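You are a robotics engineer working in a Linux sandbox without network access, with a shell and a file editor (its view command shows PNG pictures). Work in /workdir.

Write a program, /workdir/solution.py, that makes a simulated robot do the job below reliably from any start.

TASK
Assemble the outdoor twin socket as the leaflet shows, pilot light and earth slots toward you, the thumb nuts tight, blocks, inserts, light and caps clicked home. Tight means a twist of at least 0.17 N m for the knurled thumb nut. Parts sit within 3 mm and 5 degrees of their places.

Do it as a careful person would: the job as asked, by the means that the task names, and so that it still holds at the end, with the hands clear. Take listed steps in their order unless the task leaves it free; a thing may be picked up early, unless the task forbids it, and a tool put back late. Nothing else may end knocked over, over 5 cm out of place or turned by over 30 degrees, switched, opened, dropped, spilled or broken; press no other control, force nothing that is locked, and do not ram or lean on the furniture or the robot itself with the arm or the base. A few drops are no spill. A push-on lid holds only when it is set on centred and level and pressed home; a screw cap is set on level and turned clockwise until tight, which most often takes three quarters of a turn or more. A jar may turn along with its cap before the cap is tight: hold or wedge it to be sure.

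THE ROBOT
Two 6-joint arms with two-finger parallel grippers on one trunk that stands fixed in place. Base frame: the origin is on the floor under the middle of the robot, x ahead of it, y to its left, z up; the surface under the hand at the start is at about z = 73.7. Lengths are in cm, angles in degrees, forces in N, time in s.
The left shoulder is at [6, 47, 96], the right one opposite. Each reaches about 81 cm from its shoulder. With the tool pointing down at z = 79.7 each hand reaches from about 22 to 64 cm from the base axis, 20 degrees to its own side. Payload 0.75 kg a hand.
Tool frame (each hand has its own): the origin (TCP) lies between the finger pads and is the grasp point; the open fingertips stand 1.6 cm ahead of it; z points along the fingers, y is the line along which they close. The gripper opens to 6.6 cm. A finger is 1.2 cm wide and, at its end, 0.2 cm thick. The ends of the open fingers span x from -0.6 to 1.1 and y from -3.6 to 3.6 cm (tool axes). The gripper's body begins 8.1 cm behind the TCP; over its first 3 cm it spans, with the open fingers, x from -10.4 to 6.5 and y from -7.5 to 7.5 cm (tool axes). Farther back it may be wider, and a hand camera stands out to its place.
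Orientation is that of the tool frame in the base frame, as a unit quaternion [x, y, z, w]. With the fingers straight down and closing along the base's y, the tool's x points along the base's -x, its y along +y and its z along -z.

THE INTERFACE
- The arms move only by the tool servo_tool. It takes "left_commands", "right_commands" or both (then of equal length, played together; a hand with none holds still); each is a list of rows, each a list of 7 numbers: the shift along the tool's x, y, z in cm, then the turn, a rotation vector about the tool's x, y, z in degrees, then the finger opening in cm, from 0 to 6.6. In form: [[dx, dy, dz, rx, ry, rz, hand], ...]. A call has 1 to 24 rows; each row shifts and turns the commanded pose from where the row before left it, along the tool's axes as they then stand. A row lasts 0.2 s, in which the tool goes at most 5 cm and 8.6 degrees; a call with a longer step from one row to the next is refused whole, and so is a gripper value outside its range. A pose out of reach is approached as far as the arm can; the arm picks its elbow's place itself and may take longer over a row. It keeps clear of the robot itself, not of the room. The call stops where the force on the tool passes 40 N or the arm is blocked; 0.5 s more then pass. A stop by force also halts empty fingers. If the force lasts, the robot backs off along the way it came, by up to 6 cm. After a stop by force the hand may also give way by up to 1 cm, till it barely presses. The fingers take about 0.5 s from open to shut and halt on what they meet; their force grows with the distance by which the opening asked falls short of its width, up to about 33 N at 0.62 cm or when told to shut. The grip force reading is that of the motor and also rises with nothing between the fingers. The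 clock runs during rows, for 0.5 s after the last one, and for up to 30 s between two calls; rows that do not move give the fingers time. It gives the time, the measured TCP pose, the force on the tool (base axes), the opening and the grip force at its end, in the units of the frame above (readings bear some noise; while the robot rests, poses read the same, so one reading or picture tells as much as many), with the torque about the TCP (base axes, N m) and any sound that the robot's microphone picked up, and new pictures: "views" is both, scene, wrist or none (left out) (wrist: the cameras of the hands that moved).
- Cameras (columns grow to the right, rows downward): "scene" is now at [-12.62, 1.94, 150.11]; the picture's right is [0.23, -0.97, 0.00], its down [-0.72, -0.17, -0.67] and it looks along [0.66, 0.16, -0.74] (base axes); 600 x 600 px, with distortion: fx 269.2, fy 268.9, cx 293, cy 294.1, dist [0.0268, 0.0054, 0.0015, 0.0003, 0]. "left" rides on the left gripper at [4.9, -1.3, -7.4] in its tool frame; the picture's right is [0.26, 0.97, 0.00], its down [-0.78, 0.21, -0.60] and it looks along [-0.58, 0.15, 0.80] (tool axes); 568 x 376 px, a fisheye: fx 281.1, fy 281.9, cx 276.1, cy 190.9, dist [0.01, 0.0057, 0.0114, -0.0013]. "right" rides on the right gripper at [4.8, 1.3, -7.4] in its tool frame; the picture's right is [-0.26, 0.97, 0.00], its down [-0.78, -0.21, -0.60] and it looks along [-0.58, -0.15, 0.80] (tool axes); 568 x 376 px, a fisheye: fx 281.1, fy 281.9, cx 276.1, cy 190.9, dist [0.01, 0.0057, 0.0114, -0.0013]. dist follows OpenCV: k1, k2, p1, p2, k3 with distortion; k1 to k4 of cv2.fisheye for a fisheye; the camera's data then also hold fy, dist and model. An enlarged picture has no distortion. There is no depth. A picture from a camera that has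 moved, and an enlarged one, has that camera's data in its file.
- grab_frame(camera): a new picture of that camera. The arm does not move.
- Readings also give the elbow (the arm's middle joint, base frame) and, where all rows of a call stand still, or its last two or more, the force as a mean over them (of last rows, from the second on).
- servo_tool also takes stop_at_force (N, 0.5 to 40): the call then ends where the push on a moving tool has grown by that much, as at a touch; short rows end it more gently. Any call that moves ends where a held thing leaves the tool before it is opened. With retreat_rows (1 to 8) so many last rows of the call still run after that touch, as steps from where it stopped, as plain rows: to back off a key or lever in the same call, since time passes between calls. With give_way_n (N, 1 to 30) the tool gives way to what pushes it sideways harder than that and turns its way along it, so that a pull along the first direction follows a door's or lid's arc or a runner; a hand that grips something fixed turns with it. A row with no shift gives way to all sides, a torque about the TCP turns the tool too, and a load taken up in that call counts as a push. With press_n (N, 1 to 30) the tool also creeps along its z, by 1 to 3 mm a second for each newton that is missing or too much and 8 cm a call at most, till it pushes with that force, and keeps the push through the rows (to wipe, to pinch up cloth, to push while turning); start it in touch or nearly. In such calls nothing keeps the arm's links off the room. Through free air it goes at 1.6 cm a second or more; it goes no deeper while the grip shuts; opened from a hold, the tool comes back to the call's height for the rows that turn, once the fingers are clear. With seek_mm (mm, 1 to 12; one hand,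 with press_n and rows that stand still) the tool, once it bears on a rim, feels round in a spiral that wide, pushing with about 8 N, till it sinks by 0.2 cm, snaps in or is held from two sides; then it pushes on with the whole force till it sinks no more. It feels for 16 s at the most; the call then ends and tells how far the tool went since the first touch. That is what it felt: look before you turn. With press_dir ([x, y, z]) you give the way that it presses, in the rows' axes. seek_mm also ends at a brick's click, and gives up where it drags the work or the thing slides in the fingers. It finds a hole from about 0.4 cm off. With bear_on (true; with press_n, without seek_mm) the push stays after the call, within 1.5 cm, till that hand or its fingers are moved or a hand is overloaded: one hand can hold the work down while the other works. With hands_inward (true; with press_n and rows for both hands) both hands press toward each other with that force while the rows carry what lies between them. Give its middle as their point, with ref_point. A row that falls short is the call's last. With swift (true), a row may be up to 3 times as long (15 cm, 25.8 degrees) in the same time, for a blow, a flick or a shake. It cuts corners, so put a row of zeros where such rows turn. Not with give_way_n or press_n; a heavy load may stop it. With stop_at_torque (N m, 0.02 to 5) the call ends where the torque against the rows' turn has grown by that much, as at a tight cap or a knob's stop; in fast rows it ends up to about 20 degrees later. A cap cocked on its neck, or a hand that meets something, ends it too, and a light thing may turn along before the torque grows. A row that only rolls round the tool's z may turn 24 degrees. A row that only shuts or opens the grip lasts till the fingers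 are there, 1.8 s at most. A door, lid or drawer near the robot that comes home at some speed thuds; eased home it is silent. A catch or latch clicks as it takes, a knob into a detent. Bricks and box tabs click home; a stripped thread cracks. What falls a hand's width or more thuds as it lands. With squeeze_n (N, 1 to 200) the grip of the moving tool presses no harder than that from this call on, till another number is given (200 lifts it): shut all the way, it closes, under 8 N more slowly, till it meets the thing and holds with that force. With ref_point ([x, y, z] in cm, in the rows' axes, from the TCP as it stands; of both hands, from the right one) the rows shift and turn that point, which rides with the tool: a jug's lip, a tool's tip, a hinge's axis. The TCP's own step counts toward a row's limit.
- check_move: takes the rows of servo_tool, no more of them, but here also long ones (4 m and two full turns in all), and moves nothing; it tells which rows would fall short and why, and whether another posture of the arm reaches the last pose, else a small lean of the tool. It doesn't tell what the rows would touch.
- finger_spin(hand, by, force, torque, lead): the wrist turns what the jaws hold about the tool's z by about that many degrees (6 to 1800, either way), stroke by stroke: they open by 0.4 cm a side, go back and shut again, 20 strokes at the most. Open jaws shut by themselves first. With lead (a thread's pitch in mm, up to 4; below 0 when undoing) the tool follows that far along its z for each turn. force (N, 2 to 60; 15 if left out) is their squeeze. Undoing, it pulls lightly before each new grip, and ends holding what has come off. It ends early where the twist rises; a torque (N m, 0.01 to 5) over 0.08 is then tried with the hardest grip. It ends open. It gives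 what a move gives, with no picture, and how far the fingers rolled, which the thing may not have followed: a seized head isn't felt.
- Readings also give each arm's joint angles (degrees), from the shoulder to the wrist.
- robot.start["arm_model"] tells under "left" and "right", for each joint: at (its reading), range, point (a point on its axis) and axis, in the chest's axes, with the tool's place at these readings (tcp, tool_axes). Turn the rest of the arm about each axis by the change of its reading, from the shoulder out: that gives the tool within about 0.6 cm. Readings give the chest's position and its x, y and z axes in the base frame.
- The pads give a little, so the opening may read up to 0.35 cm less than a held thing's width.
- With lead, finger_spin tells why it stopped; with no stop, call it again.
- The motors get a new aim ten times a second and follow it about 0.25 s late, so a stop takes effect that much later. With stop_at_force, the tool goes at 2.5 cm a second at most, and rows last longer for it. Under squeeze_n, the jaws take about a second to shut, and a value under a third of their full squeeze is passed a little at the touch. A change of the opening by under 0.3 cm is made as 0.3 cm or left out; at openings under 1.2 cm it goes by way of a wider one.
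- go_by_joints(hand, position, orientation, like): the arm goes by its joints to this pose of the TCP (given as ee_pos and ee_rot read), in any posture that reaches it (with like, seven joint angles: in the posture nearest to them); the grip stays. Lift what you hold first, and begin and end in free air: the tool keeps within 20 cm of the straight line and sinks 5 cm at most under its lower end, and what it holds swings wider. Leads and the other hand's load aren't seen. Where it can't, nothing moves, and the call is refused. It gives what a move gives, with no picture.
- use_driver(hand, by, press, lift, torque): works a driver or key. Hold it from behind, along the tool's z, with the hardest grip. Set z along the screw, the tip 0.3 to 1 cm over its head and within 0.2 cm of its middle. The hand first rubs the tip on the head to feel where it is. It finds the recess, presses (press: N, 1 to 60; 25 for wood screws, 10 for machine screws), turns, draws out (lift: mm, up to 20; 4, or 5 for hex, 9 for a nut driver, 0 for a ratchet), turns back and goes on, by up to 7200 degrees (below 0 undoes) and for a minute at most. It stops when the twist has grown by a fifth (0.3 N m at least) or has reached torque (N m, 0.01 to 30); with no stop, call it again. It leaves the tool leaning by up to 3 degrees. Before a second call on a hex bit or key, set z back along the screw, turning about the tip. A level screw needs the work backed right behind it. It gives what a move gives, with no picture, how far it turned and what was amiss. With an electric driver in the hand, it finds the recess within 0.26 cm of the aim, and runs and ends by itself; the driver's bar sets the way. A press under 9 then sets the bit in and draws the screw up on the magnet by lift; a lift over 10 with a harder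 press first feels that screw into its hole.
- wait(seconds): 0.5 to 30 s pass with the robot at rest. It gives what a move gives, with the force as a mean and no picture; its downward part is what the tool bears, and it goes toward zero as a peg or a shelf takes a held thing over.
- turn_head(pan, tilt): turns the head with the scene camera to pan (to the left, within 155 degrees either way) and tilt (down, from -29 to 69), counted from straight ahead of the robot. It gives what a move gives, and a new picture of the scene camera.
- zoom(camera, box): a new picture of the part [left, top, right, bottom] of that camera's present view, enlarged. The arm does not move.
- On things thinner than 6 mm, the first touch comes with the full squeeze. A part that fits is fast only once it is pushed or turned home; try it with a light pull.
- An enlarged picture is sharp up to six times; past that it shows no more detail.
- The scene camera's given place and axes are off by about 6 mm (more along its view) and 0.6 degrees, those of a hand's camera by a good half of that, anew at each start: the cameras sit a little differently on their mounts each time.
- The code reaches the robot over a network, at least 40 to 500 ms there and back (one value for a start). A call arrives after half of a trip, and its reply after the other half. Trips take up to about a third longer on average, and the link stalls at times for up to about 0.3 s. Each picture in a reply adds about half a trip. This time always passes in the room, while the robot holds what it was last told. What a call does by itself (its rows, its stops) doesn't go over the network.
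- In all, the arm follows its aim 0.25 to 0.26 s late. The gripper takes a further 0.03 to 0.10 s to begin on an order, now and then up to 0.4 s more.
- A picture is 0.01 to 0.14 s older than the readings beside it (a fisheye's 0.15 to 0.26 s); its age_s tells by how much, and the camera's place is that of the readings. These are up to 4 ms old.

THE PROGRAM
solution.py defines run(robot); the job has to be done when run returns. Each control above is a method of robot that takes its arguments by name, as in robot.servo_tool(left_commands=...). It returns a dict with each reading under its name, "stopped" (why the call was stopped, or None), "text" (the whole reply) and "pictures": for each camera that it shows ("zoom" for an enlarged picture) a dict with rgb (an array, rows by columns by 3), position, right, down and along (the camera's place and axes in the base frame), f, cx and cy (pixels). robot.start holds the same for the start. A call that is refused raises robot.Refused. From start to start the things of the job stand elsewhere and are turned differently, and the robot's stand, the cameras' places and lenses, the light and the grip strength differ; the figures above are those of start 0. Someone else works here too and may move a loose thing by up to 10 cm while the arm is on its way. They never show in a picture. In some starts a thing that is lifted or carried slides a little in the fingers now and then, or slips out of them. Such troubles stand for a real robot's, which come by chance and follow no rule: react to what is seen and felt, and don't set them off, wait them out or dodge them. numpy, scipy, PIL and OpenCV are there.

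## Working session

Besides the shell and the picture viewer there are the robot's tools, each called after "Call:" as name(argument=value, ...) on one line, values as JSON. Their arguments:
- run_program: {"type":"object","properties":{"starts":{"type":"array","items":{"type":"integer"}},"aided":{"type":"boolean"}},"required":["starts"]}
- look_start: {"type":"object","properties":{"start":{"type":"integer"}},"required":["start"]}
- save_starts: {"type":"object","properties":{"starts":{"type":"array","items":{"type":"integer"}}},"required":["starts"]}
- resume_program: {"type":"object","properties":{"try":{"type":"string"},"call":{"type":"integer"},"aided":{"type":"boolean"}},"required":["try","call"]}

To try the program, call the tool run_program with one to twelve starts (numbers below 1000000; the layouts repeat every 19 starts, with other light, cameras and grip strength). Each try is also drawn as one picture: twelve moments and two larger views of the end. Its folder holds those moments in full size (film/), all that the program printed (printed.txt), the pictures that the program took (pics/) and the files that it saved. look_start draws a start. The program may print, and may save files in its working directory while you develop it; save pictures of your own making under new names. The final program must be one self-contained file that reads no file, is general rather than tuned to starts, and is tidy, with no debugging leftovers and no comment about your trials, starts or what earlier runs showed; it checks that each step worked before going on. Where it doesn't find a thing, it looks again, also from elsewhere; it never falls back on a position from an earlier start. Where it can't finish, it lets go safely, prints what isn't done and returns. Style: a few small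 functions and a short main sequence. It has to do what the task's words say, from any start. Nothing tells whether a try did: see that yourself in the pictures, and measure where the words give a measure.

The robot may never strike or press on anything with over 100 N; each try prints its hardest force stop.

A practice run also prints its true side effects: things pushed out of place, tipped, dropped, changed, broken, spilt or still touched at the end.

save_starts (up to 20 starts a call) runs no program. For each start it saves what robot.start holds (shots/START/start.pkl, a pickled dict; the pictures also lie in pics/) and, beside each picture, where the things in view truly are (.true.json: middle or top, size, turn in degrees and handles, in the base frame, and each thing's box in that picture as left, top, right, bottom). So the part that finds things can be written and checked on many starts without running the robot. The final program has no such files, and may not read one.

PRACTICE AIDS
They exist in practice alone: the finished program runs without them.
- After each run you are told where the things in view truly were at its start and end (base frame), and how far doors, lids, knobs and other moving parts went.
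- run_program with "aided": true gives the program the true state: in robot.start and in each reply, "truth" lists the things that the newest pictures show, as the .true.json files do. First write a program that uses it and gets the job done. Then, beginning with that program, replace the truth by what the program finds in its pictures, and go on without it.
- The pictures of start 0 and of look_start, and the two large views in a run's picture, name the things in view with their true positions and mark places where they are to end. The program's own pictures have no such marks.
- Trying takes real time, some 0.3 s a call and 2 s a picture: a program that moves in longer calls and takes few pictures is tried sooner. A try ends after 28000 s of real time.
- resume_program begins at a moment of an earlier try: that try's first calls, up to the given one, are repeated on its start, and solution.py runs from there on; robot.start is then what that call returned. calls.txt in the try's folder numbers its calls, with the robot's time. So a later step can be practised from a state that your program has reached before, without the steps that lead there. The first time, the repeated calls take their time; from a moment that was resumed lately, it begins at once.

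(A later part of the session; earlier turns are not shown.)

```bash
cd /workdir && cat runs/011_start3/log.txt | cut -c1-220; cat runs/011_start3/printed.txt; ls runs/011_start3
```

```text
[1 4]   >> left joints allow a turn about the tool's z of: [130.0, -210.0]
[2 7]   >> right joints allow a turn about the tool's z of: [210.0, -130.0]
[10 9] jig [49.7   4.43 75.78  0.08 -0.43 -6.59] 0.85 leaflet [ 20. -12.  -1.   0.   0. -10.]
[16 9] found red block [-15.41 -29.5    0.81] tilt 90 score 0.32
[16 9] found blue block [-17.4  -20.77   0.81] tilt 90 score 0.40
[16 9] found green block [-13.49 -17.02   1.19] tilt 0 score 0.47
[16 9] found nut [ -4.87 -32.22   0.64] tilt 0 score 0.51
[16 9] found nut [  0.02 -26.02   0.65] tilt 0 score 0.49
[16 9] found nut [  4.45 -14.61   0.64] tilt 0 score 0.49
[16 9] found nut [-12.38  -7.2    0.63] tilt 0 score 0.48
[16 9] found cap [-11.54   1.33   1.24] tilt 0 score 0.52
[16 9] found cap [11.13 -8.8   1.22] tilt 0 score 0.44
[16 9] found insert [ 11.62 -29.62   1.71] tilt 0 score 0.55
[16 9] found insert [ -0.02 -38.8    0.9 ] tilt 67 score 0.43
[16 9] found light [ -8.99 -24.98   0.8 ] tilt 92 score 0.41
[16 9] found grommet [-11.09 -13.09   1.55] tilt 0 score 0.44
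[17 40]   >> left joints allow a turn about the tool's z of: [300.0, -40.0]
[18 42]   >> left joints allow a turn about the tool's z of: [330.0, -10.0]
[19 44]   >> left joints allow a turn about the tool's z of: [330.0, -10.0]
[20 44]    #001_fingers 0.87 [-0.22  0.12  0.75 -0.09  0.14 -0.19]
[20 44]    #002_box 0.91 [-0.8  -0.66 -0.77 -0.7   0.36 -1.61]
[21 49]   >> left joints allow a turn about the tool's z of: [330.0, -20.0]
[22 50]   >> left joints allow a turn about the tool's z of: [330.0, -20.0]
[23 50]    #003_fingers 0.86 [ 0.02 -0.01 -0.02  0.03  0.07  0.15]
[23 50]    #004_box 0.86 [ 0.27  0.11  0.17 -0.14 -0.57  0.61]
[24 55]   >> left joints allow a turn about the tool's z of: [220.0, -130.0]
[25 56]   >> left joints allow a turn about the tool's z of: [220.0, -130.0]
[26 56]    #005_fingers 0.87 [-0.01 -0.    0.02 -0.05  0.02 -0.06]
[26 56]    #006_box 0.89 [-0.07 -0.08  0.09 -0.24  0.06 -0.08]
[27 60]   >> left joints allow a turn about the tool's z of: [170.0, -170.0]
[28 62]   >> left joints allow a turn about the tool's z of: [170.0, -170.0]
[29 62]    #007_fingers 0.86 [-0.01  0.01 -0.    0.   -0.    0.04]
[29 62]    #008_box 0.85 [-0.02 -0.05 -0.    0.01  0.12 -0.06]
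[30 67]   >> left joints allow a turn about the tool's z of: [100.0, -250.0]
[31 68]   >> left joints allow a turn about the tool's z of: [100.0, -250.0]
[32 68]    #009_fingers 0.87 [-0.01  0.01  0.   -0.01 -0.01 -0.03]
[32 68]    #010_box 0.88 [ 0.03  0.02  0.05 -0.02 -0.17  0.14]
[33 73]   >> left joints allow a turn about the tool's z of: [20.0, -330.0]
[34 75]   >> left joints allow a turn about the tool's z of: [20.0, -330.0]
[35 75]    #011_fingers 0.88 [-0.    0.   -0.01 -0.02 -0.01  0.02]
[35 75]    #012_box 0.88 [ 0.01  0.01 -0.01  0.05  0.01  0.01]
[36 77]   >> left joints allow a turn about the tool's z of: [10.0, -330.0]
[37 80]   >> left joints allow a turn about the tool's z of: [20.0, -330.0]
[38 83]   >> left joints allow a turn about the tool's z of: [10.0, -330.0]
[39 85]   >> left joints allow a turn about the tool's z of: [20.0, -330.0]
[39 85] calibrated left [ 0.62  0.1  -0.17  0.03  0.01 -0.21  0.02 -0.11  0.13  1.48  0.37 -1.95 -0.06  0.21 -0.71 -0.32  0.01 -0.02] friction [0.3  0.93 0.24 0.24 0.2  0.1 ]
[40 91]   >> left joints allow a turn about the tool's z of: [130.0, -210.0]
[41 92]   >> left joints allow a turn about the tool's z of: [130.0, -210.0]
[42 98]   >> right joints allow a turn about the tool's z of: [310.0, -30.0]
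[43 100]   >> right joints allow a turn about the tool's z of: [330.0, -10.0]
[44 101]   >> right joints allow a turn about the tool's z of: [330.0, -10.0]
[45 101]    #013_fingers 0.87 [ 0.15 -0.04 -0.26  0.48 -0.17  0.31]
[45 101]    #014_box 0.88 [-0.7  -0.4   0.74  1.73  1.05 -2.36]
[46 106]   >> right joints allow a turn about the tool's z of: [220.0, -120.0]
[47 107]   >> right joints allow a turn about the tool's z of: [220.0, -120.0]
[48 107]    #015_fingers 0.87 [ 0.01 -0.   -0.03 -0.03  0.   -0.13]
[48 107]    #016_box 0.87 [-0.19 -0.23 -0.26 -0.54  0.32 -0.06]
[49 112]   >> right joints allow a turn about the tool's z of: [170.0, -170.0]
[50 113]   >> right joints allow a turn about the tool's z of: [170.0, -170.0]
[51 113]    #017_fingers 0.90 [-0.01 -0.    0.    0.03 -0.03  0.04]
[51 113]    #018_box 0.86 [-0.08 -0.03 -0.05 -0.04  0.11  0.09]
[52 119]   >> right joints allow a turn about the tool's z of: [80.0, -260.0]
[53 120]   >> right joints allow a turn about the tool's z of: [80.0, -260.0]
[54 120]    #019_fingers 0.90 [-0.   -0.   -0.   -0.   -0.01 -0.05]
[54 120]    #020_box 0.89 [-0.05  0.05  0.01  0.02  0.09  0.03]
[55 124]   >> right joints allow a turn about the tool's z of: [40.0, -310.0]
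[56 125]   >> right joints allow a turn about the tool's z of: [40.0, -310.0]
[57 125]    #021_fingers 0.84 [-0.02 -0.01  0.02  0.   -0.02  0.02]
[57 125]    #022_box 0.89 [ 0.02  0.08 -0.01  0.08 -0.05 -0.07]
[58 130]   >> right joints allow a turn about the tool's z of: [10.0, -330.0]
[59 131]   >> right joints allow a turn about the tool's z of: [10.0, -330.0]
[60 131]    #023_fingers 0.89 [-0.    0.   -0.01 -0.01 -0.02 -0.  ]
[60 131]    #024_box 0.84 [-0.01  0.05  0.02  0.13 -0.27  0.07]
[61 134]   >> right joints allow a turn about the tool's z of: [10.0, -330.0]
[62 136]   >> right joints allow a turn about the tool's z of: [10.0, -330.0]
[63 139]   >> right joints allow a turn about the tool's z of: [10.0, -330.0]
[64 142]   >> right joints allow a turn about the tool's z of: [10.0, -330.0]
[64 142] calibrated right [ 1.22  0.67 -0.18  0.02  0.06  0.6   0.58 -0.26  0.11 -1.07  0.93 -1.01  0.03 -0.02  0.32  0.16  0.33  0.07] friction [0.38 0.93 0.2  0.24 0.2  0.1 ]
[64 142] CHECKPOINT red block cpu 26
[65 145]   >> right joints allow a turn about the tool's z of: [70.0, -270.0]
[66 145]    #025_examine red block [0.42 0.79 0.35 0.85 0.28 0.67]
[66 145] plan right cost 12.2 take 4.7 w 2.60 tilt 50 [  16.   34.  120.   56.   62. -151.]
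[67 153]   >> right joints allow a turn about the tool's z of: [320.0, -20.0]
[68 154]   >> right joints allow a turn about the tool's z of: [320.0, -20.0]
[69 154]    #026_pick 0.78 [ 0.06 -0.01 -0.01 -0.68  0.02 -0.28]
[69 154]       settle [-0.18 -0.13  1.64] [-0.1  -2.97  0.79 -0.81  1.42  2.66]
[70 156]   >> right joints allow a turn about the tool's z of: [320.0, -20.0]
[70 156]       settle [-0.25 -0.   -0.1 ] [ 0.09  0.05  0.48  0.39 -0.21 -0.64]
[71 157]   >> right joints allow a turn about the tool's z of: [320.0, -20.0]
[71 157]       settle [0.25 0.07 0.26] [ 0.09 -0.48 -0.36 -0.43  0.04 -0.14]
[72 158]   >> right joints allow a turn about the tool's z of: [320.0, -20.0]
[72 158]       settle [ 0.06  0.03 -0.22] [-0.04  0.59 -0.36  0.05  0.1   0.16]
[72 158]       settle [0.06 0.03 1.38] [-0.04 -2.21  0.13 -0.86  1.45  2.24]
[73 159]   >> right joints allow a turn about the tool's z of: [320.0, -20.0]
[73 159]       settle [ 0.03 -0.01  0.08] [-0.06 -0.03 -0.12 -0.11  0.26  0.54]
[74 161]   >> right joints allow a turn about the tool's z of: [320.0, -20.0]
[74 161] gripped 2.52 of 2.60 force 25.90 off [-0.05 -0.   -0.07 -0.   -0.13  0.  ]
[75 162]   >> right joints allow a turn about the tool's z of: [320.0, -20.0]
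[76 162]    #027_held 0.81 [-0.05 -0.01 -0.01  0.16 -0.1  -0.04] w 2.52
[76 162] place 6 2 7.46 [-13.   9.   0.   0.   0.  60.] [  66.   57.   60.  -19.   25. -151.]
[77 168]   >> right joints allow a turn about the tool's z of: [330.0, -20.0]
[78 168]    #028_held 0.84 [ 0.02  0.01 -0.04 -0.1   0.17 -0.04] w 2.52
[79 170]   >> right joints allow a turn about the tool's z of: [320.0, -20.0]
[80 172]   >> right joints allow a turn about the tool's z of: [320.0, -20.0]
[80 172] put [ 0.1   0.05 -0.09]
[81 172]   >> right joints allow a turn about the tool's z of: [320.0, -20.0]
[82 174]   >> right joints allow a turn about the tool's z of: [320.0, -20.0]
[83 176]   >> right joints allow a turn about the tool's z of: [320.0, -20.0]
[84 181]   >> right joints allow a turn about the tool's z of: [240.0, -100.0]
[85 184]   >> right joints allow a turn about the tool's z of: [210.0, -130.0]
[86 190]   >> left joints allow a turn about the tool's z of: [160.0, -180.0]
[87 192]   >> left joints allow a turn about the tool's z of: [170.0, -170.0]
[88 192]    #029_examine red block [0.41 0.85 0.36 0.86 0.29 0.7 ]
[88 192] plan left cost 2.9 take 0.3 w 1.60 tilt 0 [-46.  34.  95.  -1.  51.  -7.]
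[89 196]   >> left joints allow a turn about the tool's z of: [180.0, -160.0]
[90 196]    #030_pick 0.73 [ 0.01 -0.02 -0.02  0.05  0.13 -0.18]
[90 196]       settle [-0.12  0.03  1.92] [ 0.05 -2.16 -0.51 -0.27  2.85 -0.5 ]
[91 198]   >> left joints allow a turn about the tool's z of: [180.0, -170.0]
[91 198]       settle [ 0.36 -0.03  0.16] [ 0.05  0.09 -0.54  0.53  0.14 -0.2 ]
[92 199]   >> left joints allow a turn about the tool's z of: [180.0, -170.0]
[92 199]       settle [ 0.15 -0.22  0.45] [-0.03 -0.4  -0.33 -0.16  0.25  0.2 ]
[93 200]   >> left joints allow a turn about the tool's z of: [180.0, -170.0]
[93 200]       settle [ 0.01 -0.08 -0.04] [-0.01  0.11 -0.11 -0.16 -0.04  0.4 ]
[93 200]       settle [ 0.01 -0.08  1.56] [-0.01 -1.74 -0.48 -0.16  2.16  0.4 ]
[94 201]   >> left joints allow a turn about the tool's z of: [180.0, -170.0]
[94 201]       settle [ 0.06  0.02 -0.16] [-0.02  0.22 -0.02  0.24 -0.25  0.3 ]
[95 203]   >> left joints allow a turn about the tool's z of: [180.0, -160.0]
[95 203]       settle [-0.12 -0.09  0.4 ] [-0.02 -0.61  0.2  -0.46  0.24 -0.3 ]
[96 204]   >> left joints allow a turn about the tool's z of: [180.0, -170.0]
[96 204]       settle [-0.14  0.23 -0.25] [-0.02  0.19  0.24  0.34  0.06 -0.3 ]
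[97 205]   >> left joints allow a turn about the tool's z of: [180.0, -170.0]
[98 206]   >> left joints allow a turn about the tool's z of: [180.0, -170.0]
[98 206] gripped 1.53 of 1.60 force 25.90 off [-0.05 -0.   -0.32  0.   -0.45 -0.  ]
[99 208]   >> left joints allow a turn about the tool's z of: [180.0, -170.0]
[100 208]    #031_held 0.77 [ 0.04  0.01 -0.04 -1.39 -0.5  -0.01] w 1.53
[100 208] place 1 2 4.51 [  0.     4.4    0.41   0.     0.   180.  ] [ -41.   57.   48.   -1.   73. -123.]
[101 212]   >> left joints allow a turn about the tool's z of: [290.0, -50.0]
[102 212]    #032_held 0.70 [-0.    0.    0.01 -0.17  0.12 -0.12] w 1.53
[102 212]    #033_box 0.71 [ 0.02  0.   -0.02 -0.05 -0.   -0.04]
[102 212]       settle [ 0.   -0.01  1.14] [ 0.11 -0.78 -0.7  -0.29  1.5   0.06]
[103 214]   >> left joints allow a turn about the tool's z of: [290.0, -50.0]
[103 214]       settle [ 0.12 -0.09  0.15] [ 0.03  0.17 -0.62 -0.08  0.31 -0.14]
[104 215]   >> left joints allow a turn about the tool's z of: [290.0, -50.0]
[104 215]       settle [ 0.06 -0.02 -0.  ] [ 0.01  0.08 -0.15  0.01 -0.02 -0.14]
[105 218]   >> left joints allow a turn about the tool's z of: [290.0, -50.0]
[105 218] poke 0 [-0.03 -0.01 -0.61] [-3.7  3.6  5.5]
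[106 218]    #034_held 0.69 [ 0.02 -0.   -0.    0.55  1.65 -0.43] w 1.53
[106 218]    #035_box 0.66 [-0.01  0.04 -0.04 -0.02 -0.   -0.1 ]
[106 218] seen [-0.01 -0.08 -0.59]
[107 220]   >> left joints allow a turn about the tool's z of: [290.0, -50.0]
[107 220] down [ 0.01 -0.09  0.11] [-5.2  5.1  6.4]
[108 221]   >> left joints allow a turn about the tool's z of: [290.0, -50.0]
[108 221] push 5 [ 0.02 -0.09  0.09] [ 3.1 -1.8  9.8] 1.53
[109 222]   >> left joints allow a turn about the tool's z of: [290.0, -50.0]
[109 222] push 10 [-0.01 -0.08  0.06] [-2.8  3.  13.4] 1.53
[110 224]   >> left joints allow a turn about the tool's z of: [290.0, -50.0] | heard: snap
[110 224] push 18 [-0.02 -0.02 -0.04] [-2.4  4.1 20.5] 1.52
[111 225]   >> left joints allow a turn about the tool's z of: [290.0, -50.0]
[111 225] push 26 [-0.03 -0.01 -0.06] [-4.3  5.8 27.6] 1.52
[112 227]   >> left joints allow a turn about the tool's z of: [290.0, -50.0]
[113 227]    #036_held 0.72 [-0.04  0.01  0.01  2.4   1.08 -0.01] w 1.53
[113 227]    #037_box 0.64 [ 0.02 -0.02 -0.04 -0.03 -0.08 -0.08]
[113 227] seen [-0.    0.   -0.06]
[114 228]   >> left joints allow a turn about the tool's z of: [290.0, -50.0]
[115 230]   >> left joints allow a turn about the tool's z of: [290.0, -50.0]
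[116 232]   >> left joints allow a turn about the tool's z of: [290.0, -50.0]
[117 232]    #038_box 0.75 [ 0.09 -0.06  0.04 -0.06 -0.04 -0.01]
[117 232]    #039_after 0.74 [ 0.28 -0.1  -0.22 -0.68 -5.57 -0.37]
[117 232] CHECKPOINT blue block cpu 31
[118 238]   >> left joints allow a turn about the tool's z of: [150.0, -190.0]
[119 240]   >> left joints allow a turn about the tool's z of: [130.0, -210.0]
[120 246]   >> right joints allow a turn about the tool's z of: [180.0, -160.0]
[121 249]   >> right joints allow a turn about the tool's z of: [170.0, -170.0]
[122 249]    #040_examine blue block [0.49 0.8  0.27 0.65 0.15 0.42]
[122 249] plan right cost 12.9 take 0.3 w 2.60 tilt 5 [ 53.  30. 104.   5.  50.  27.]
[123 253]   >> right joints allow a turn about the tool's z of: [140.0, -200.0]
[124 253]    #041_pick 0.77 [-0.01 -0.04 -0.02  0.05 -0.21 -0.11]
[124 253]       settle [-0.07 -0.52  1.55] [-0.36 -2.17  0.15  0.04  2.73  0.09]
[125 255]   >> right joints allow a turn about the tool's z of: [140.0, -200.0]
[125 255]       settle [0.14 0.23 0.13] [ 0.01 -0.13 -0.16 -0.03 -0.32  0.19]
[126 256]   >> right joints allow a turn about the tool's z of: [140.0, -200.0]
[126 256]       settle [ 0.01 -0.07 -0.07] [-0.    0.13 -0.05 -0.13  0.14 -0.21]
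[126 256]       settle [ 0.01 -0.07  1.53] [-0.01 -1.91 -0.34 -0.25  2.47 -0.02]
[127 258]   >> right joints allow a turn about the tool's z of: [140.0, -200.0]
[127 258]       settle [-0.08  0.08  0.08] [-0.03 -0.2   0.17  0.44 -0.22 -0.02]
[128 259]   >> right joints allow a turn about the tool's z of: [140.0, -200.0]
[128 259] gripped 2.49 of 2.60 force 26.10 off [ 0.03  0.   -0.08 -0.   -0.08  0.  ]
[129 261]   >> right joints allow a turn about the tool's z of: [140.0, -200.0]
[130 261]    #042_held 0.82 [-0.01 -0.01  0.04  0.22  0.76 -0.2 ] w 2.49
[130 261] place 166 2 12.66 [-13.4  -30.04   0.8  -90.73  52.38  90.73] [ 40.  20. 123.   9.  35. 102.]
[131 265]   >> right joints allow a turn about the tool's z of: [70.0, -280.0]
[132 265]    #043_held 0.81 [ 0.01  0.   -0.01 -0.01 -0.21  0.01] w 2.49
[133 266]   >> right joints allow a turn about the tool's z of: [70.0, -270.0]
[134 268]   >> right joints allow a turn about the tool's z of: [70.0, -270.0]
[134 268] put [ 0.06 -0.11  0.01]
[135 269]   >> right joints allow a turn about the tool's z of: [70.0, -270.0]
[136 270]   >> right joints allow a turn about the tool's z of: [70.0, -270.0]
[137 272]   >> right joints allow a turn about the tool's z of: [70.0, -270.0]
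[138 275]   >> right joints allow a turn about the tool's z of: [100.0, -240.0]
[139 275]    #044_examine blue block [0.49 0.8  0.23 0.54 0.22 0.65]
[139 275] plan right cost 9.6 take 3.8 w 2.60 tilt 50 [ 64.  42. 100. -35.  79. 153.]
[140 280]   >> right joints allow a turn about the tool's z of: [20.0, -210.0]
< truncated lines 203-775 >
... 0.84] [-0.1  -0.33 -1.02 -0.05  1.48 -0.43]
[446 746]   >> left joints allow a turn about the tool's z of: [110.0, -230.0]
[446 746]       settle [ 0.28  0.06 -0.17] [ 0.15  0.26 -0.11  0.14 -0.51 -0.03]
[447 747]   >> left joints allow a turn about the tool's z of: [110.0, -230.0]
[447 747]       settle [-0.11  0.02 -0.1 ] [-0.03 -0.09  0.35 -0.06 -0.12 -0.03]
[448 748]   >> left joints allow a turn about the tool's z of: [110.0, -230.0]
[448 748]       settle [-0.2   0.08 -0.33] [-0.12  0.16  0.25  0.24  0.15  0.17]
[449 750]   >> left joints allow a turn about the tool's z of: [110.0, -230.0]
[449 750]       settle [ 0.25 -0.2   0.39] [ 0.04 -0.3  -0.03 -0.17 -0.65  0.07]
[450 751]   >> left joints allow a turn about the tool's z of: [110.0, -230.0]
[450 751]       settle [ 0.06  0.1  -0.19] [ 0.07  0.2  -0.05  0.14 -0.02  0.07]
[451 752]   >> left joints allow a turn about the tool's z of: [110.0, -230.0]
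[452 755]   >> left joints allow a turn about the tool's z of: [110.0, -230.0]
[452 755] poke 3 [ 0.23 -0.13 -0.23] [-2.8  2.8  5.3]
[453 755]    #139_held 0.88 [-0.02  0.   -0.09 -4.88  2.44 -0.05] w 0.60
[453 755]    #140_box 0.32 [ 0.07  0.05  0.02  0.02 -0.07  0.04]
[453 755] seen [ 0.23 -0.08  0.25]
[454 757]   >> left joints allow a turn about the tool's z of: [110.0, -230.0]
[455 757]    #141_held 0.90 [ 0.04 -0.01  0.12  2.19  0.6  -0.06] w 0.60
[455 757]    #142_box 0.31 [ 0.05  0.04 -0.01  0.03 -0.05  0.04]
[455 757]       settle [-0.14  0.08 -0.02] [ 0.32  2.32 -4.66 -0.54  4.98 -0.18]
[456 759]   >> left joints allow a turn about the tool's z of: [110.0, -230.0]
[456 759]       settle [ 0.24 -0.1   0.32] [ 0.02 -0.15 -0.24  0.06 -0.31 -0.08]
[457 760]   >> left joints allow a turn about the tool's z of: [110.0, -230.0]
[457 760]       settle [-0.1  -0.08  0.02] [-0.11  0.01 -0.08 -0.02  0.17 -0.08]
[458 762]   >> left joints allow a turn about the tool's z of: [110.0, -230.0]
[458 762]       settle [-0.09 -0.1  -0.01] [-0.05  0.05 -0.05 -0.23  0.09  0.02]
[459 763]   >> left joints allow a turn about the tool's z of: [110.0, -230.0]
[459 763]       settle [0.18 0.01 0.22] [-0.03 -0.15 -0.1   0.37 -0.17 -0.08]
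[460 764]   >> left joints allow a turn about the tool's z of: [110.0, -230.0]
[460 764]       settle [-0.02  0.15 -0.24] [ 0.15 -0.23  0.92 -0.14 -0.71  0.42]
[461 765]   >> left joints allow a turn about the tool's z of: [110.0, -230.0]
[462 767]   >> left joints allow a turn about the tool's z of: [110.0, -230.0]
[462 767] poke 4 [ 0.17 -0.17 -0.04] [0.4 1.6 6.1]
[463 767]    #143_held 0.92 [-0.   -0.    0.01 -0.76  2.11 -0.6 ] w 0.60
[463 767]    #144_box 0.31 [ 0.08 -0.02  0.06 -0.1  -0.1   0.11]
[463 767] seen [ 0.17 -0.13  0.  ]
[464 769]   >> left joints allow a turn about the tool's z of: [110.0, -230.0]
[464 769]       settle [ 0.18 -0.1   0.9 ] [ 0.09 -0.32 -1.06 -0.19  0.94 -0.55]
[465 770]   >> left joints allow a turn about the tool's z of: [110.0, -230.0]
[465 770]       settle [0.14 0.07 0.03] [ 0.04  0.15 -0.36  0.29  0.17 -0.05]
[466 772]   >> left joints allow a turn about the tool's z of: [110.0, -230.0]
[466 772]       settle [0.09 0.04 0.  ] [ 0.03  0.13 -0.28  0.18  0.16  0.15]
[467 774]   >> left joints allow a turn about the tool's z of: [110.0, -230.0]
[467 774] poke 5 [ 0.13 -0.09  0.02] [-0.2  2.7  7.7]
[468 774]    #145_held 0.93 [ 0.   -0.    0.02 -0.06  2.36  0.23] w 0.59
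[468 774]    #146_box 0.30 [ 0.1   0.06  0.05  0.01 -0.13  0.1 ]
[468 774] seen [ 0.12 -0.13  0.01]
[469 776]   >> left joints allow a turn about the tool's z of: [110.0, -230.0]
[469 776] SETBACK it does not go in
[470 777]   >> left joints allow a turn about the tool's z of: [110.0, -230.0]
[470 777] push 3 [-0.35  0.31  1.92] [ 2.3 -0.9  1.1] 0.59
[471 778]   >> left joints allow a turn about the tool's z of: [110.0, -230.0]
[472 778]    #147_held 0.93 [ 0.01  0.    0.03  1.13 -0.71  0.17] w 0.59
[472 778]    #148_box 0.30 [ 0.09 -0.08  0.07 -0.15 -0.1   0.05]
[472 778] seen [-0.47  0.59  1.43]
[473 780]   >> left joints allow a turn about the tool's z of: [110.0, -230.0]
[474 782]   >> left joints allow a turn about the tool's z of: [110.0, -230.0]
[475 783]   >> left joints allow a turn about the tool's z of: [110.0, -230.0]
[476 783]    #149_box 0.34 [ 0.06  0.07  0.06 -0.05 -0.08  0.11]
[476 783]    #150_after 0.86 [-0.65  0.68  0.65 -4.    2.89 -0.96]
[476 783] CHECKPOINT panel cpu 62
[476 783] plan left cost 1.1 take 0.5 w 4.90 tilt 8 [-14.  47.  69. -11.  63. -91.]
[477 789]   >> left joints allow a turn about the tool's z of: [260.0, -80.0]
[478 789]    #151_pick 0.85 [-0.06 -0.01  0.04  0.32  0.02 -0.19]
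[478 789]       settle [ 0.11 -0.12  1.64] [ 0.47 -1.3  -0.7  -1.47  1.82  0.27]
[479 791]   >> left joints allow a turn about the tool's z of: [260.0, -80.0]
[479 791]       settle [-0.43 -0.21 -0.49] [-0.26  0.13  0.79 -0.08 -0.3  -0.13]
[480 792]   >> left joints allow a turn about the tool's z of: [260.0, -80.0]
[480 792]       settle [-0.    0.14  0.12] [ 0.08 -0.01 -0.26  0.2   0.46 -0.13]
[480 792]       settle [-0.    0.14  1.72] [ 0.08 -1.47 -0.77  0.36  2.41 -0.49]
[481 794]   >> left joints allow a turn about the tool's z of: [260.0, -80.0]
[481 794]       settle [ 0.35 -0.15  0.13] [-0.03  0.24 -0.71 -0.22 -0.03 -0.09]
[482 795]   >> left joints allow a turn about the tool's z of: [260.0, -80.0]
[482 795]       settle [ 0.04 -0.05  0.22] [-0.15 -0.37  0.22  0.28 -0.2   0.01]
[483 796]   >> left joints allow a turn about the tool's z of: [260.0, -80.0]
[483 796]       settle [-0.24 -0.05 -0.27] [ 0.14  0.18  0.3  -0.63  0.06  0.21]
[484 798]   >> left joints allow a turn about the tool's z of: [260.0, -80.0]
[485 799]   >> left joints allow a turn about the tool's z of: [260.0, -80.0]
[485 799] gripped 4.91 of 4.90 force 25.90 off [-0.07  0.    0.05 -0.   -0.42  0.  ]
[486 801]   >> left joints allow a turn about the tool's z of: [260.0, -80.0]
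[487 801]    #152_held 0.80 [-0.01 -0.    0.05  0.17  0.09 -0.2 ] w 4.91
[487 801] place 0 1 0.71 [0.  0.  6.2 0.  0.  0. ] [ -39.   52.   48.   -9.   75. -119.]
[488 805]   >> left joints allow a turn about the tool's z of: [290.0, -50.0]
[489 805]    #153_held 0.79 [-0.01  0.   -0.    0.09 -0.09  0.  ] w 4.91
[489 805]    #154_box 0.43 [ 0.01  0.22  0.11  0.27 -0.   -0.02]
[489 805]       settle [-0.1  -0.31  1.08] [-0.64 -0.11 -2.03  0.97  2.02 -0.49]
[490 806]   >> left joints allow a turn about the tool's z of: [290.0, -50.0]
[490 806]       settle [0.52 0.46 0.03] [ 0.48  0.07 -0.23  0.38 -0.07 -0.49]
[491 808]   >> left joints allow a turn about the tool's z of: [290.0, -50.0]
[491 808]       settle [-0.31 -0.14  0.05] [-0.25  0.05 -0.23 -0.03  0.64 -0.09]
[492 809]   >> left joints allow a turn about the tool's z of: [290.0, -50.0]
[492 809]       settle [0.08 0.05 0.09] [ 0.17  0.02 -0.16 -0.22  0.08  0.41]
[493 810]   >> left joints allow a turn about the tool's z of: [290.0, -50.0]
[493 810]       settle [0.14 0.15 0.07] [ 0.09 -0.17  0.17  0.28 -0.2   0.21]
[494 811]   >> left joints allow a turn about the tool's z of: [290.0, -50.0]
[494 811]       settle [-0.03  0.13 -0.11] [ 0.06 -0.16  0.49  0.07 -0.23  0.11]
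[495 812]   >> left joints allow a turn about the tool's z of: [290.0, -50.0]
[496 814]   >> left joints allow a turn about the tool's z of: [290.0, -50.0]
[496 814] poke 0 [ 0.06 -0.19  0.24] [ 2.7 -1.5 10.5]
[497 814]    #155_held 0.80 [-0.03  0.01  0.   -0.03 -1.29 -0.12] w 4.91
[497 814]    #156_box 0.22 [ 0.21  0.03 -0.08  0.07 -0.24  0.11]
[497 814] seen [ 0.06 -0.14  0.16]
[498 816]   >> left joints allow a turn about the tool's z of: [290.0, -50.0]
[498 816]       settle [-0.27 -0.05  0.6 ] [-0.11 -0.42 -0.37 -0.15  1.17 -0.46]
[499 818]   >> left joints allow a turn about the tool's z of: [290.0, -50.0]
[499 818]       settle [ 0.18 -0.07 -0.12] [ 0.08  0.31 -0.3  -0.15 -0.28  0.14]
[500 819]   >> left joints allow a turn about the tool's z of: [290.0, -50.0]
[500 819]       settle [ 0.03  0.15 -0.1 ] [ 0.05  0.23 -0.33  0.27  0.38  0.14]
[501 820]   >> left joints allow a turn about the tool's z of: [290.0, -50.0]
[501 820]       settle [ 0.04 -0.26  0.17] [-0.15 -0.09 -0.07 -0.12 -0.35  0.04]
[502 822]   >> left joints allow a turn about the tool's z of: [290.0, -50.0]
[502 822]       settle [-0.09  0.05 -0.05] [-0.02 -0.08  0.22  0.05  0.03  0.04]
[503 823]   >> left joints allow a turn about the tool's z of: [290.0, -50.0]
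[503 823]       settle [-0.15  0.1  -0.12] [-0.01  0.13 -0.09  0.05  0.52 -0.16]
[504 824]   >> left joints allow a turn about the tool's z of: [290.0, -50.0]
[505 827]   >> left joints allow a turn about the tool's z of: [290.0, -50.0]
[505 827] poke 1 [ 0.31 -0.08  0.24] [ 1.8 -1.4  9. ]
[506 827]    #157_held 0.81 [-0.01  0.   -0.   -0.05 -1.4  -0.01] w 4.91
[506 827]    #158_box 0.27 [ 0.25 -0.07 -0.14  0.01 -0.27  0.16]
[506 827] seen [ 0.31 -0.03  0.16]
[507 829]   >> left joints allow a turn about the tool's z of: [290.0, -50.0]
[508 829]    #159_held 0.81 [ 0.    0.    0.    0.09 -0.02  0.01] w 4.91
[508 829]    #160_box 0.38 [-0.02  0.28  0.14  0.33  0.01  0.02]
[508 829]       settle [-0.24  0.14  0.34] [-0.14  0.07 -0.97  0.41  1.81 -0.57]
[509 830]   >> left joints allow a turn about the tool's z of: [290.0, -50.0]
[509 830]       settle [ 0.39 -0.26  0.55] [ 0.05  0.03 -0.96 -0.19 -0.02 -0.07]
[510 832]   >> left joints allow a turn about the tool's z of: [290.0, -50.0]
[510 832]       settle [0.09 0.07 0.19] [ 0.06 -0.39  0.4   0.11 -0.35  0.03]
[511 833]   >> left joints allow a turn about the tool's z of: [290.0, -50.0]
[511 833]       settle [-0.04 -0.14 -0.1 ] [ 0.01  0.53 -0.78 -0.38  0.56  0.03]
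[512 834]   >> left joints allow a turn about the tool's z of: [290.0, -50.0]
[512 834]       settle [ 0.3  -0.12  0.14] [-0.09 -0.12 -0.02  0.39 -0.76  0.03]
[513 835]   >> left joints allow a turn about the tool's z of: [290.0, -50.0]
[513 835]       settle [-0.22 -0.03 -0.16] [-0.03 -0.01  0.35 -0.3   0.01  0.13]
[514 837]   >> left joints allow a turn about the tool's z of: [290.0, -50.0]
[515 838]   >> left joints allow a turn about the tool's z of: [290.0, -50.0]
[515 838] poke 2 [ 0.25 -0.19  0.19] [ 0.3 -1.7 10.5]
[516 838]    #161_held 0.82 [ 0.    0.   -0.01 -0.08 -1.35 -0.04] w 4.91
[516 838]    #162_box 0.26 [ 0.25 -0.24 -0.22 -0.21 -0.3   0.2 ]
[516 838] seen [ 0.25 -0.17  0.13]
[517 840]   >> left joints allow a turn about the tool's z of: [290.0, -50.0]
[517 840]       settle [-0.01 -0.09  0.69] [-0.17 -0.51 -0.4   0.27  0.63 -0.43]
[518 842]   >> left joints allow a turn about the tool's z of: [290.0, -50.0]
[518 842]       settle [ 0.07  0.12 -0.06] [ 0.13 -0.03  0.18 -0.03 -0.13 -0.13]
[519 843]   >> left joints allow a turn about the tool's z of: [290.0, -50.0]
[519 843]       settle [-0.04  0.17 -0.14] [ 0.14 -0.05  0.34 -0.03 -0.06  0.17]
[520 844]   >> left joints allow a turn about the tool's z of: [290.0, -50.0]
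[520 844]       settle [-0.11  0.09 -0.11] [ 0.04  0.09  0.   -0.03  0.28  0.17]
[521 846]   >> left joints allow a turn about the tool's z of: [290.0, -50.0]
[521 846]       settle [ 0.16 -0.17  0.26] [-0.02 -0.22  0.03 -0.11 -0.49  0.17]
[522 847]   >> left joints allow a turn about the tool's z of: [290.0, -50.0]
[522 847]       settle [-0.12  0.11 -0.05] [-0.03 -0.16  0.33  0.18  0.04  0.17]
[523 848]   >> left joints allow a turn about the tool's z of: [290.0, -50.0]
[524 850]   >> left joints allow a turn about the tool's z of: [290.0, -50.0]
[524 850] poke 3 [ 0.27 -0.24  0.21] [-2.   2.   9.8]
[525 850]    #163_held 0.81 [-0.01 -0.    0.   -0.08 -1.76  0.05] w 4.91
[525 850]    #164_box 0.25 [ 0.27 -0.24 -0.22 -0.19 -0.32  0.22]
[525 850] seen [ 0.27 -0.2   0.12]
[526 852]   >> left joints allow a turn about the tool's z of: [290.0, -60.0]
[527 852]    #165_held 0.80 [ 0.   -0.    0.    0.06 -0.35  0.02] w 4.91
[527 852]    #166_box 0.00 [0. 0. 0. 0. 0. 0.]
[527 852]       settle [-0.03  0.13  0.63] [ 0.   -0.58 -0.19  0.29  0.79 -0.51]
[528 854]   >> left joints allow a turn about the tool's z of: [290.0, -60.0]
[528 854]       settle [ 0.02  0.06 -0.14] [ 0.06 -0.05  0.37 -0.03 -0.37 -0.01]
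[529 855]   >> left joints allow a turn about the tool's z of: [290.0, -60.0]
[529 855] poke 4 [ 0.28 -0.2   0.21] [-3.3  3.5  7.3]
[530 855]    #167_held 0.80 [-0.02  0.01 -0.    0.04 -1.39 -0.12] w 4.91
[530 855]    #168_box 0.25 [ 0.25 -0.21 -0.2  -0.15 -0.3   0.23]
[530 855] seen [ 0.28 -0.15  0.14]
[531 858]   >> left joints allow a turn about the tool's z of: [290.0, -60.0]
[531 858]       settle [0.12 0.08 0.64] [ 0.14  0.14 -1.56  0.14  1.72 -0.31]
[532 859]   >> left joints allow a turn about the tool's z of: [290.0, -60.0]
[532 859]       settle [ 0.25 -0.28  0.5 ] [-0.1  -0.23 -0.37 -0.07 -0.35 -0.01]
[533 860]   >> left joints allow a turn about the tool's z of: [290.0, -60.0]
[533 860]       settle [ 0.07  0.   -0.16] [ 0.03  0.28 -0.24  0.04 -0.03  0.29]
[534 862]   >> left joints allow a turn about the tool's z of: [290.0, -60.0]
[534 862]       settle [-0.01  0.13 -0.12] [ 0.04  0.16 -0.16  0.24  0.27  0.19]
[535 863]   >> left joints allow a turn about the tool's z of: [290.0, -60.0]
[535 863]       settle [ 0.12 -0.07  0.02] [ 0.04  0.1  -0.16 -0.16 -0.15 -0.21]
[536 864]   >> left joints allow a turn about the tool's z of: [290.0, -60.0]
[536 864]       settle [-0.05  0.06 -0.08] [-0.03 -0.11  0.31  0.15 -0.18 -0.01]
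[537 866]   >> left joints allow a turn about the tool's z of: [280.0, -60.0]
[537 866] poke 5 [-0.02 -0.11  0.2 ] [-1.2  2.5  6.5]
[538 866]    #169_held 0.80 [-0.01  0.    0.    0.06 -1.17  0.02] w 4.91
[538 866]    #170_box 0.20 [ 0.2  -0.17 -0.14 -0.15 -0.23  0.14]
[538 866] seen [-0.02 -0.08  0.14]
[539 868]   >> left joints allow a turn about the tool's z of: [280.0, -60.0]
[539 868] SETBACK it does not go in
[540 870]   >> left joints allow a turn about the tool's z of: [280.0, -60.0]
[540 870] push 3 [-0.34  0.45  1.6 ] [-1.7  0.9  0.4] 4.91
[541 871]   >> left joints allow a turn about the tool's z of: [280.0, -60.0]
[541 871] push 6 [-0.27  0.7   1.36] [-4.9  0.7 11.4] 4.91
[542 872]   >> left joints allow a turn about the tool's z of: [280.0, -60.0]
[543 872]    #171_held 0.80 [ 0.01 -0.   -0.01 -0.02  1.79 -0.07] w 4.91
[543 872]    #172_box 0.23 [ 0.03  0.37  0.18  0.42  0.   -0.06]
[543 872] seen [-0.27  0.64  1.46]
[544 874]   >> left joints allow a turn about the tool's z of: [290.0, -60.0]
[545 876]   >> left joints allow a turn about the tool's z of: [290.0, -60.0]
[546 878]   >> left joints allow a turn about the tool's z of: [290.0, -60.0]
[547 878]    #173_box 0.27 [ 0.24 -0.42 -0.14 -0.48 -0.26 -0.03]
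[547 878]    #174_after 0.84 [-0.12  0.58  1.52  0.8  -0.06 -0.58]
[547 878] CHECKPOINT end cpu 66
[548 884]   >> left joints allow a turn about the tool's z of: [130.0, -210.0]
[549 886]   >> left joints allow a turn about the tool's z of: [130.0, -210.0]
calls.txt
film
film.png
log.txt
pics
printed.txt
snaps
solution.py
state
```

```bash
cd /workdir && cat dev/mont.py dev/env.py; cat dev/tools.py
```

```text
import sys,cv2,numpy as np
def mont(files,out,cols=2,rot=False,size=None):
    ims=[cv2.imread(f) if isinstance(f,str) else f for f in files]
    if rot: ims=[cv2.rotate(i,cv2.ROTATE_180) for i in ims]
    if size: ims=[cv2.resize(i,None,fx=size/max(i.shape[:2]),fy=size/max(i.shape[:2]),interpolation=cv2.INTER_AREA) for i in ims]
    h=max(i.shape[0] for i in ims); w=max(i.shape[1] for i in ims)
    rows=(len(ims)+cols-1)//cols
    M=np.zeros((rows*h,cols*w,3),np.uint8)
    for k,i in enumerate(ims):
        i=i.copy()
        if isinstance(files[k],str): cv2.putText(i,files[k].split('/')[-1][:-4],(3,12),0,0.45,(0,255,255),1)
        M[k//cols*h:k//cols*h+i.shape[0],k%cols*w:k%cols*w+i.shape[1]]=i
    cv2.imwrite(out,M)
if __name__=='__main__':
    import argparse
    a=argparse.ArgumentParser(); a.add_argument('f',nargs='+'); a.add_argument('-o',default='/tmp/m.png'); a.add_argument('-c',type=int,default=2); a.add_argument('-r',action='store_true'); a.add_argument('-s',type=int)
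    a=a.parse_args(); mont(a.f,a.o,a.c,a.r,a.s)
import glob
for _f in sorted(glob.glob('/workdir/src/*.py'))+['/workdir/dev/hooks.py','/workdir/dev/tools.py']:
    exec(compile(open(_f).read(),_f,'exec'))
import pickle,sys,time,glob
sys.path.insert(0,'/workdir/dev')
from mont import mont
np.set_printoptions(precision=3,suppress=True,linewidth=170)
def cam_pose(c):
    T=shift(c['position']); T[:3,:3]=Rotation.from_matrix(np.array([c['right'],c['down'],c['along']]).T).as_matrix(); return T
def draw(v,items,scale=1,gamma=.7,crop=None):
    im=(255*(v.rgb[...,::-1]/255.)**gamma).astype('u1'); o=np.zeros(2)
    pts=[v.project(carry(p,v.visible(s,p)[0])) for s,p in items]
    if crop:
        a=np.vstack(pts); c=(a.min(0)+a.max(0))/2; h=np.ptp(a,axis=0).max()*.58; o=c-h; scale=crop/(2*h)
        im=cv2.warpAffine(im,np.array([[scale,0,-o[0]*scale],[0,scale,-o[1]*scale]]),(crop,crop),flags=cv2.INTER_CUBIC)
    else: im=cv2.warpAffine(im,np.array([[scale,0,0],[0,scale,0.]]),tuple((v.size*scale).astype(int)),flags=cv2.INTER_CUBIC)
    for k,a in enumerate(pts):
        for u in a: cv2.circle(im,tuple(((u-o)*scale*16).astype(int)),12,[(0,255,0),(255,0,255),(0,255,255)][k%3],-1,cv2.LINE_AA,4)
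    return im
def fit_dims(make,par,obs,fixed=(),iters=6,reach0=5,cov=None,sig=.3):
    """obs: list of [view,pose]; joint fit of dims and poses"""
    names=[k for k in par if k not in fixed]; par=dict(par)
    for it in range(iters):
        reach=max(2,reach0-it); S=make(**par); Ss=[make(**{**par,k:par[k]+1e-4}) for k in names]
        H=np.eye(len(names))/sig**2; g=np.zeros(len(names)); keep=[]; res=[]
        for o in obs:
            v,T=o[:2]; P,A,m=v.visible(S,T); px,n,J=v.trace(T,P,A); eye=(inv(T)@v.pose)[:3,3]
            D=np.array([((v.project(carry(T,s.outline(eye)[0][m]))-px)*n).sum(1)/1e-4 if len(s.edges)==len(S.edges) else 0*px[:,0] for s in Ss]).T
            e,c=v.offsets(px,n,reach); w=(c**2/(c**2+2))**3/(1+(e/(reach/2))**2)**2
            Hp=inv(J.T@(J*w[:,None])+inv(doubt([1,1,1,3,3,3]) if cov is None else cov)); B=D.T@(J*w[:,None]); gp=J.T@(w*e)
            H+=D.T@(D*w[:,None])-B@Hp@B.T; g+=D.T@(w*e)-B@Hp@gp; keep.append((Hp,B,gp)); res.append(np.sqrt((w*e*e).sum()/w.sum()))
        d=np.linalg.solve(H,g)
        for o,(Hp,B,gp) in zip(obs,keep): o[1]=o[1]@twist(Hp@(gp-B.T@d))
        for k,x in zip(names,d): par[k]+=x
    sd=np.sqrt(np.diag(inv(H)))
    print('rms',np.mean(res).round(3),', '.join('%s=%.3f%s'%(k,par[k],'?' if s>.02 else '') for k,s in zip(names,sd)))
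    return par
def sheet(ims,cols,s=None,name='/tmp/m.png'):
    if s: ims=[cv2.resize(i,(s,s),interpolation=cv2.INTER_AREA) for i in ims]
    ims=list(ims)
    while len(ims)%cols: ims.append(0*ims[0])
    cv2.imwrite(name,np.vstack([np.hstack(ims[k:k+cols]) for k in range(0,len(ims),cols)]))
def ortho(v,T,xr,yr,ppc=60,gamma=.55,grid=1):
    """picture warped onto the plane z=0 of frame T"""
    xs=np.arange(xr[0],xr[1],1/ppc); ys=np.arange(yr[1],yr[0],-1/ppc); g=np.stack([*np.meshgrid(xs,ys),np.zeros((len(ys),len(xs)))],-1)
    u=v.project(carry(T,g.reshape(-1,3))).reshape(len(ys),len(xs),2).astype('f4')
    im=(255*(cv2.remap(v.rgb,u,None,cv2.INTER_CUBIC)[...,::-1]/255.)**gamma).astype('u1').copy()
    for x in np.arange(np.ceil(xr[0]/grid)*grid,xr[1],grid):
        cv2.putText(im,'%g'%x,(int((x-xr[0])*ppc)-4,12),0,.4,(0,255,255))
        for y in np.arange(np.ceil(yr[0]/grid)*grid,yr[1],grid):
            cv2.circle(im,(int(round((x-xr[0])*ppc)),int(round((yr[1]-y)*ppc))),1,(0,255,0),-1); cv2.putText(im,'%g'%y,(0,int((yr[1]-y)*ppc)+4),0,.4,(0,255,255))
    return im
def frame(o,x,y):
    T=shift(o); T[:3,:3]=np.array([x,y,np.cross(x,y)]).T; return T
def fit_all(make,par,views,sig,iters=8,reach0=8,quiet=False):
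    """make(par,i)->(shape,pose) ; par dict of floats; sig dict (missing: fixed)"""
    par=dict(par); p0={k:0 if k[0]=="v" else x for k,x in par.items()}; names=list(sig)
    for it in range(iters):
        reach=max(2,reach0-it); H=np.diag([1/sig[k]**2 for k in names]); g=H@np.array([p0[k]-par[k] for k in names]); res=[]
        for i,v in enumerate(views):
            S,T=make(par,i); P,A,m=v.visible(S,T); px,n,J=v.trace(T,P,A); D=[]
            for k in names:
                s,t=make({**par,k:par[k]+1e-4},i)
                D.append(((v.project(carry(t,s.outline((inv(t)@v.pose)[:3,3])[0][m]))-px)*n).sum(1)/1e-4 if len(s.edges)==len(S.edges) else 0*px[:,0])
            D=np.array(D).T; e,c=v.offsets(px,n,reach); w=(c**2/(c**2+2))**3/(1+(e/(reach/2))**2)**2
            H=H+D.T@(D*w[:,None]); g=g+D.T@(w*e); res.append(np.sqrt((w*e*e).sum()/w.sum()))
        d=np.linalg.solve(H,g)
        for k,x in zip(names,d): par[k]+=x
    sd=np.sqrt(np.diag(inv(H)))
    if not quiet: print('rms',np.mean(res).round(3),', '.join('%s=%.3f%s'%(k,par[k],'?' if s>.02 else '') for k,s in zip(names,sd)))
    return par
def things(r):
    tr=r['truth']; return tr['things'] if isinstance(tr,dict) else tr
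def true_jig(tr):
    pn=[t for t in tr if 'panel' in t['name']][0]; g=[t for t in tr if 'gasket' in t['name']][0]
    d=np.array(pn['centre'])-g['centre']; an=np.degrees(np.arctan2(d[1],d[0]))
    return shift(*pn['centre'][:2],pn['foot_top_z'][0]-1.2)@turn(Z,an)@shift(-5,-24,0)
def survey(st): return pickle.load(open(glob.glob(f'/workdir/runs/00[67]_start{st}/survey.pkl')[0],'rb'))
SURVEYS=[*range(14),15,17]
def is_kind(t,k): return all(w in t['name'] for w in k.name.split())
```

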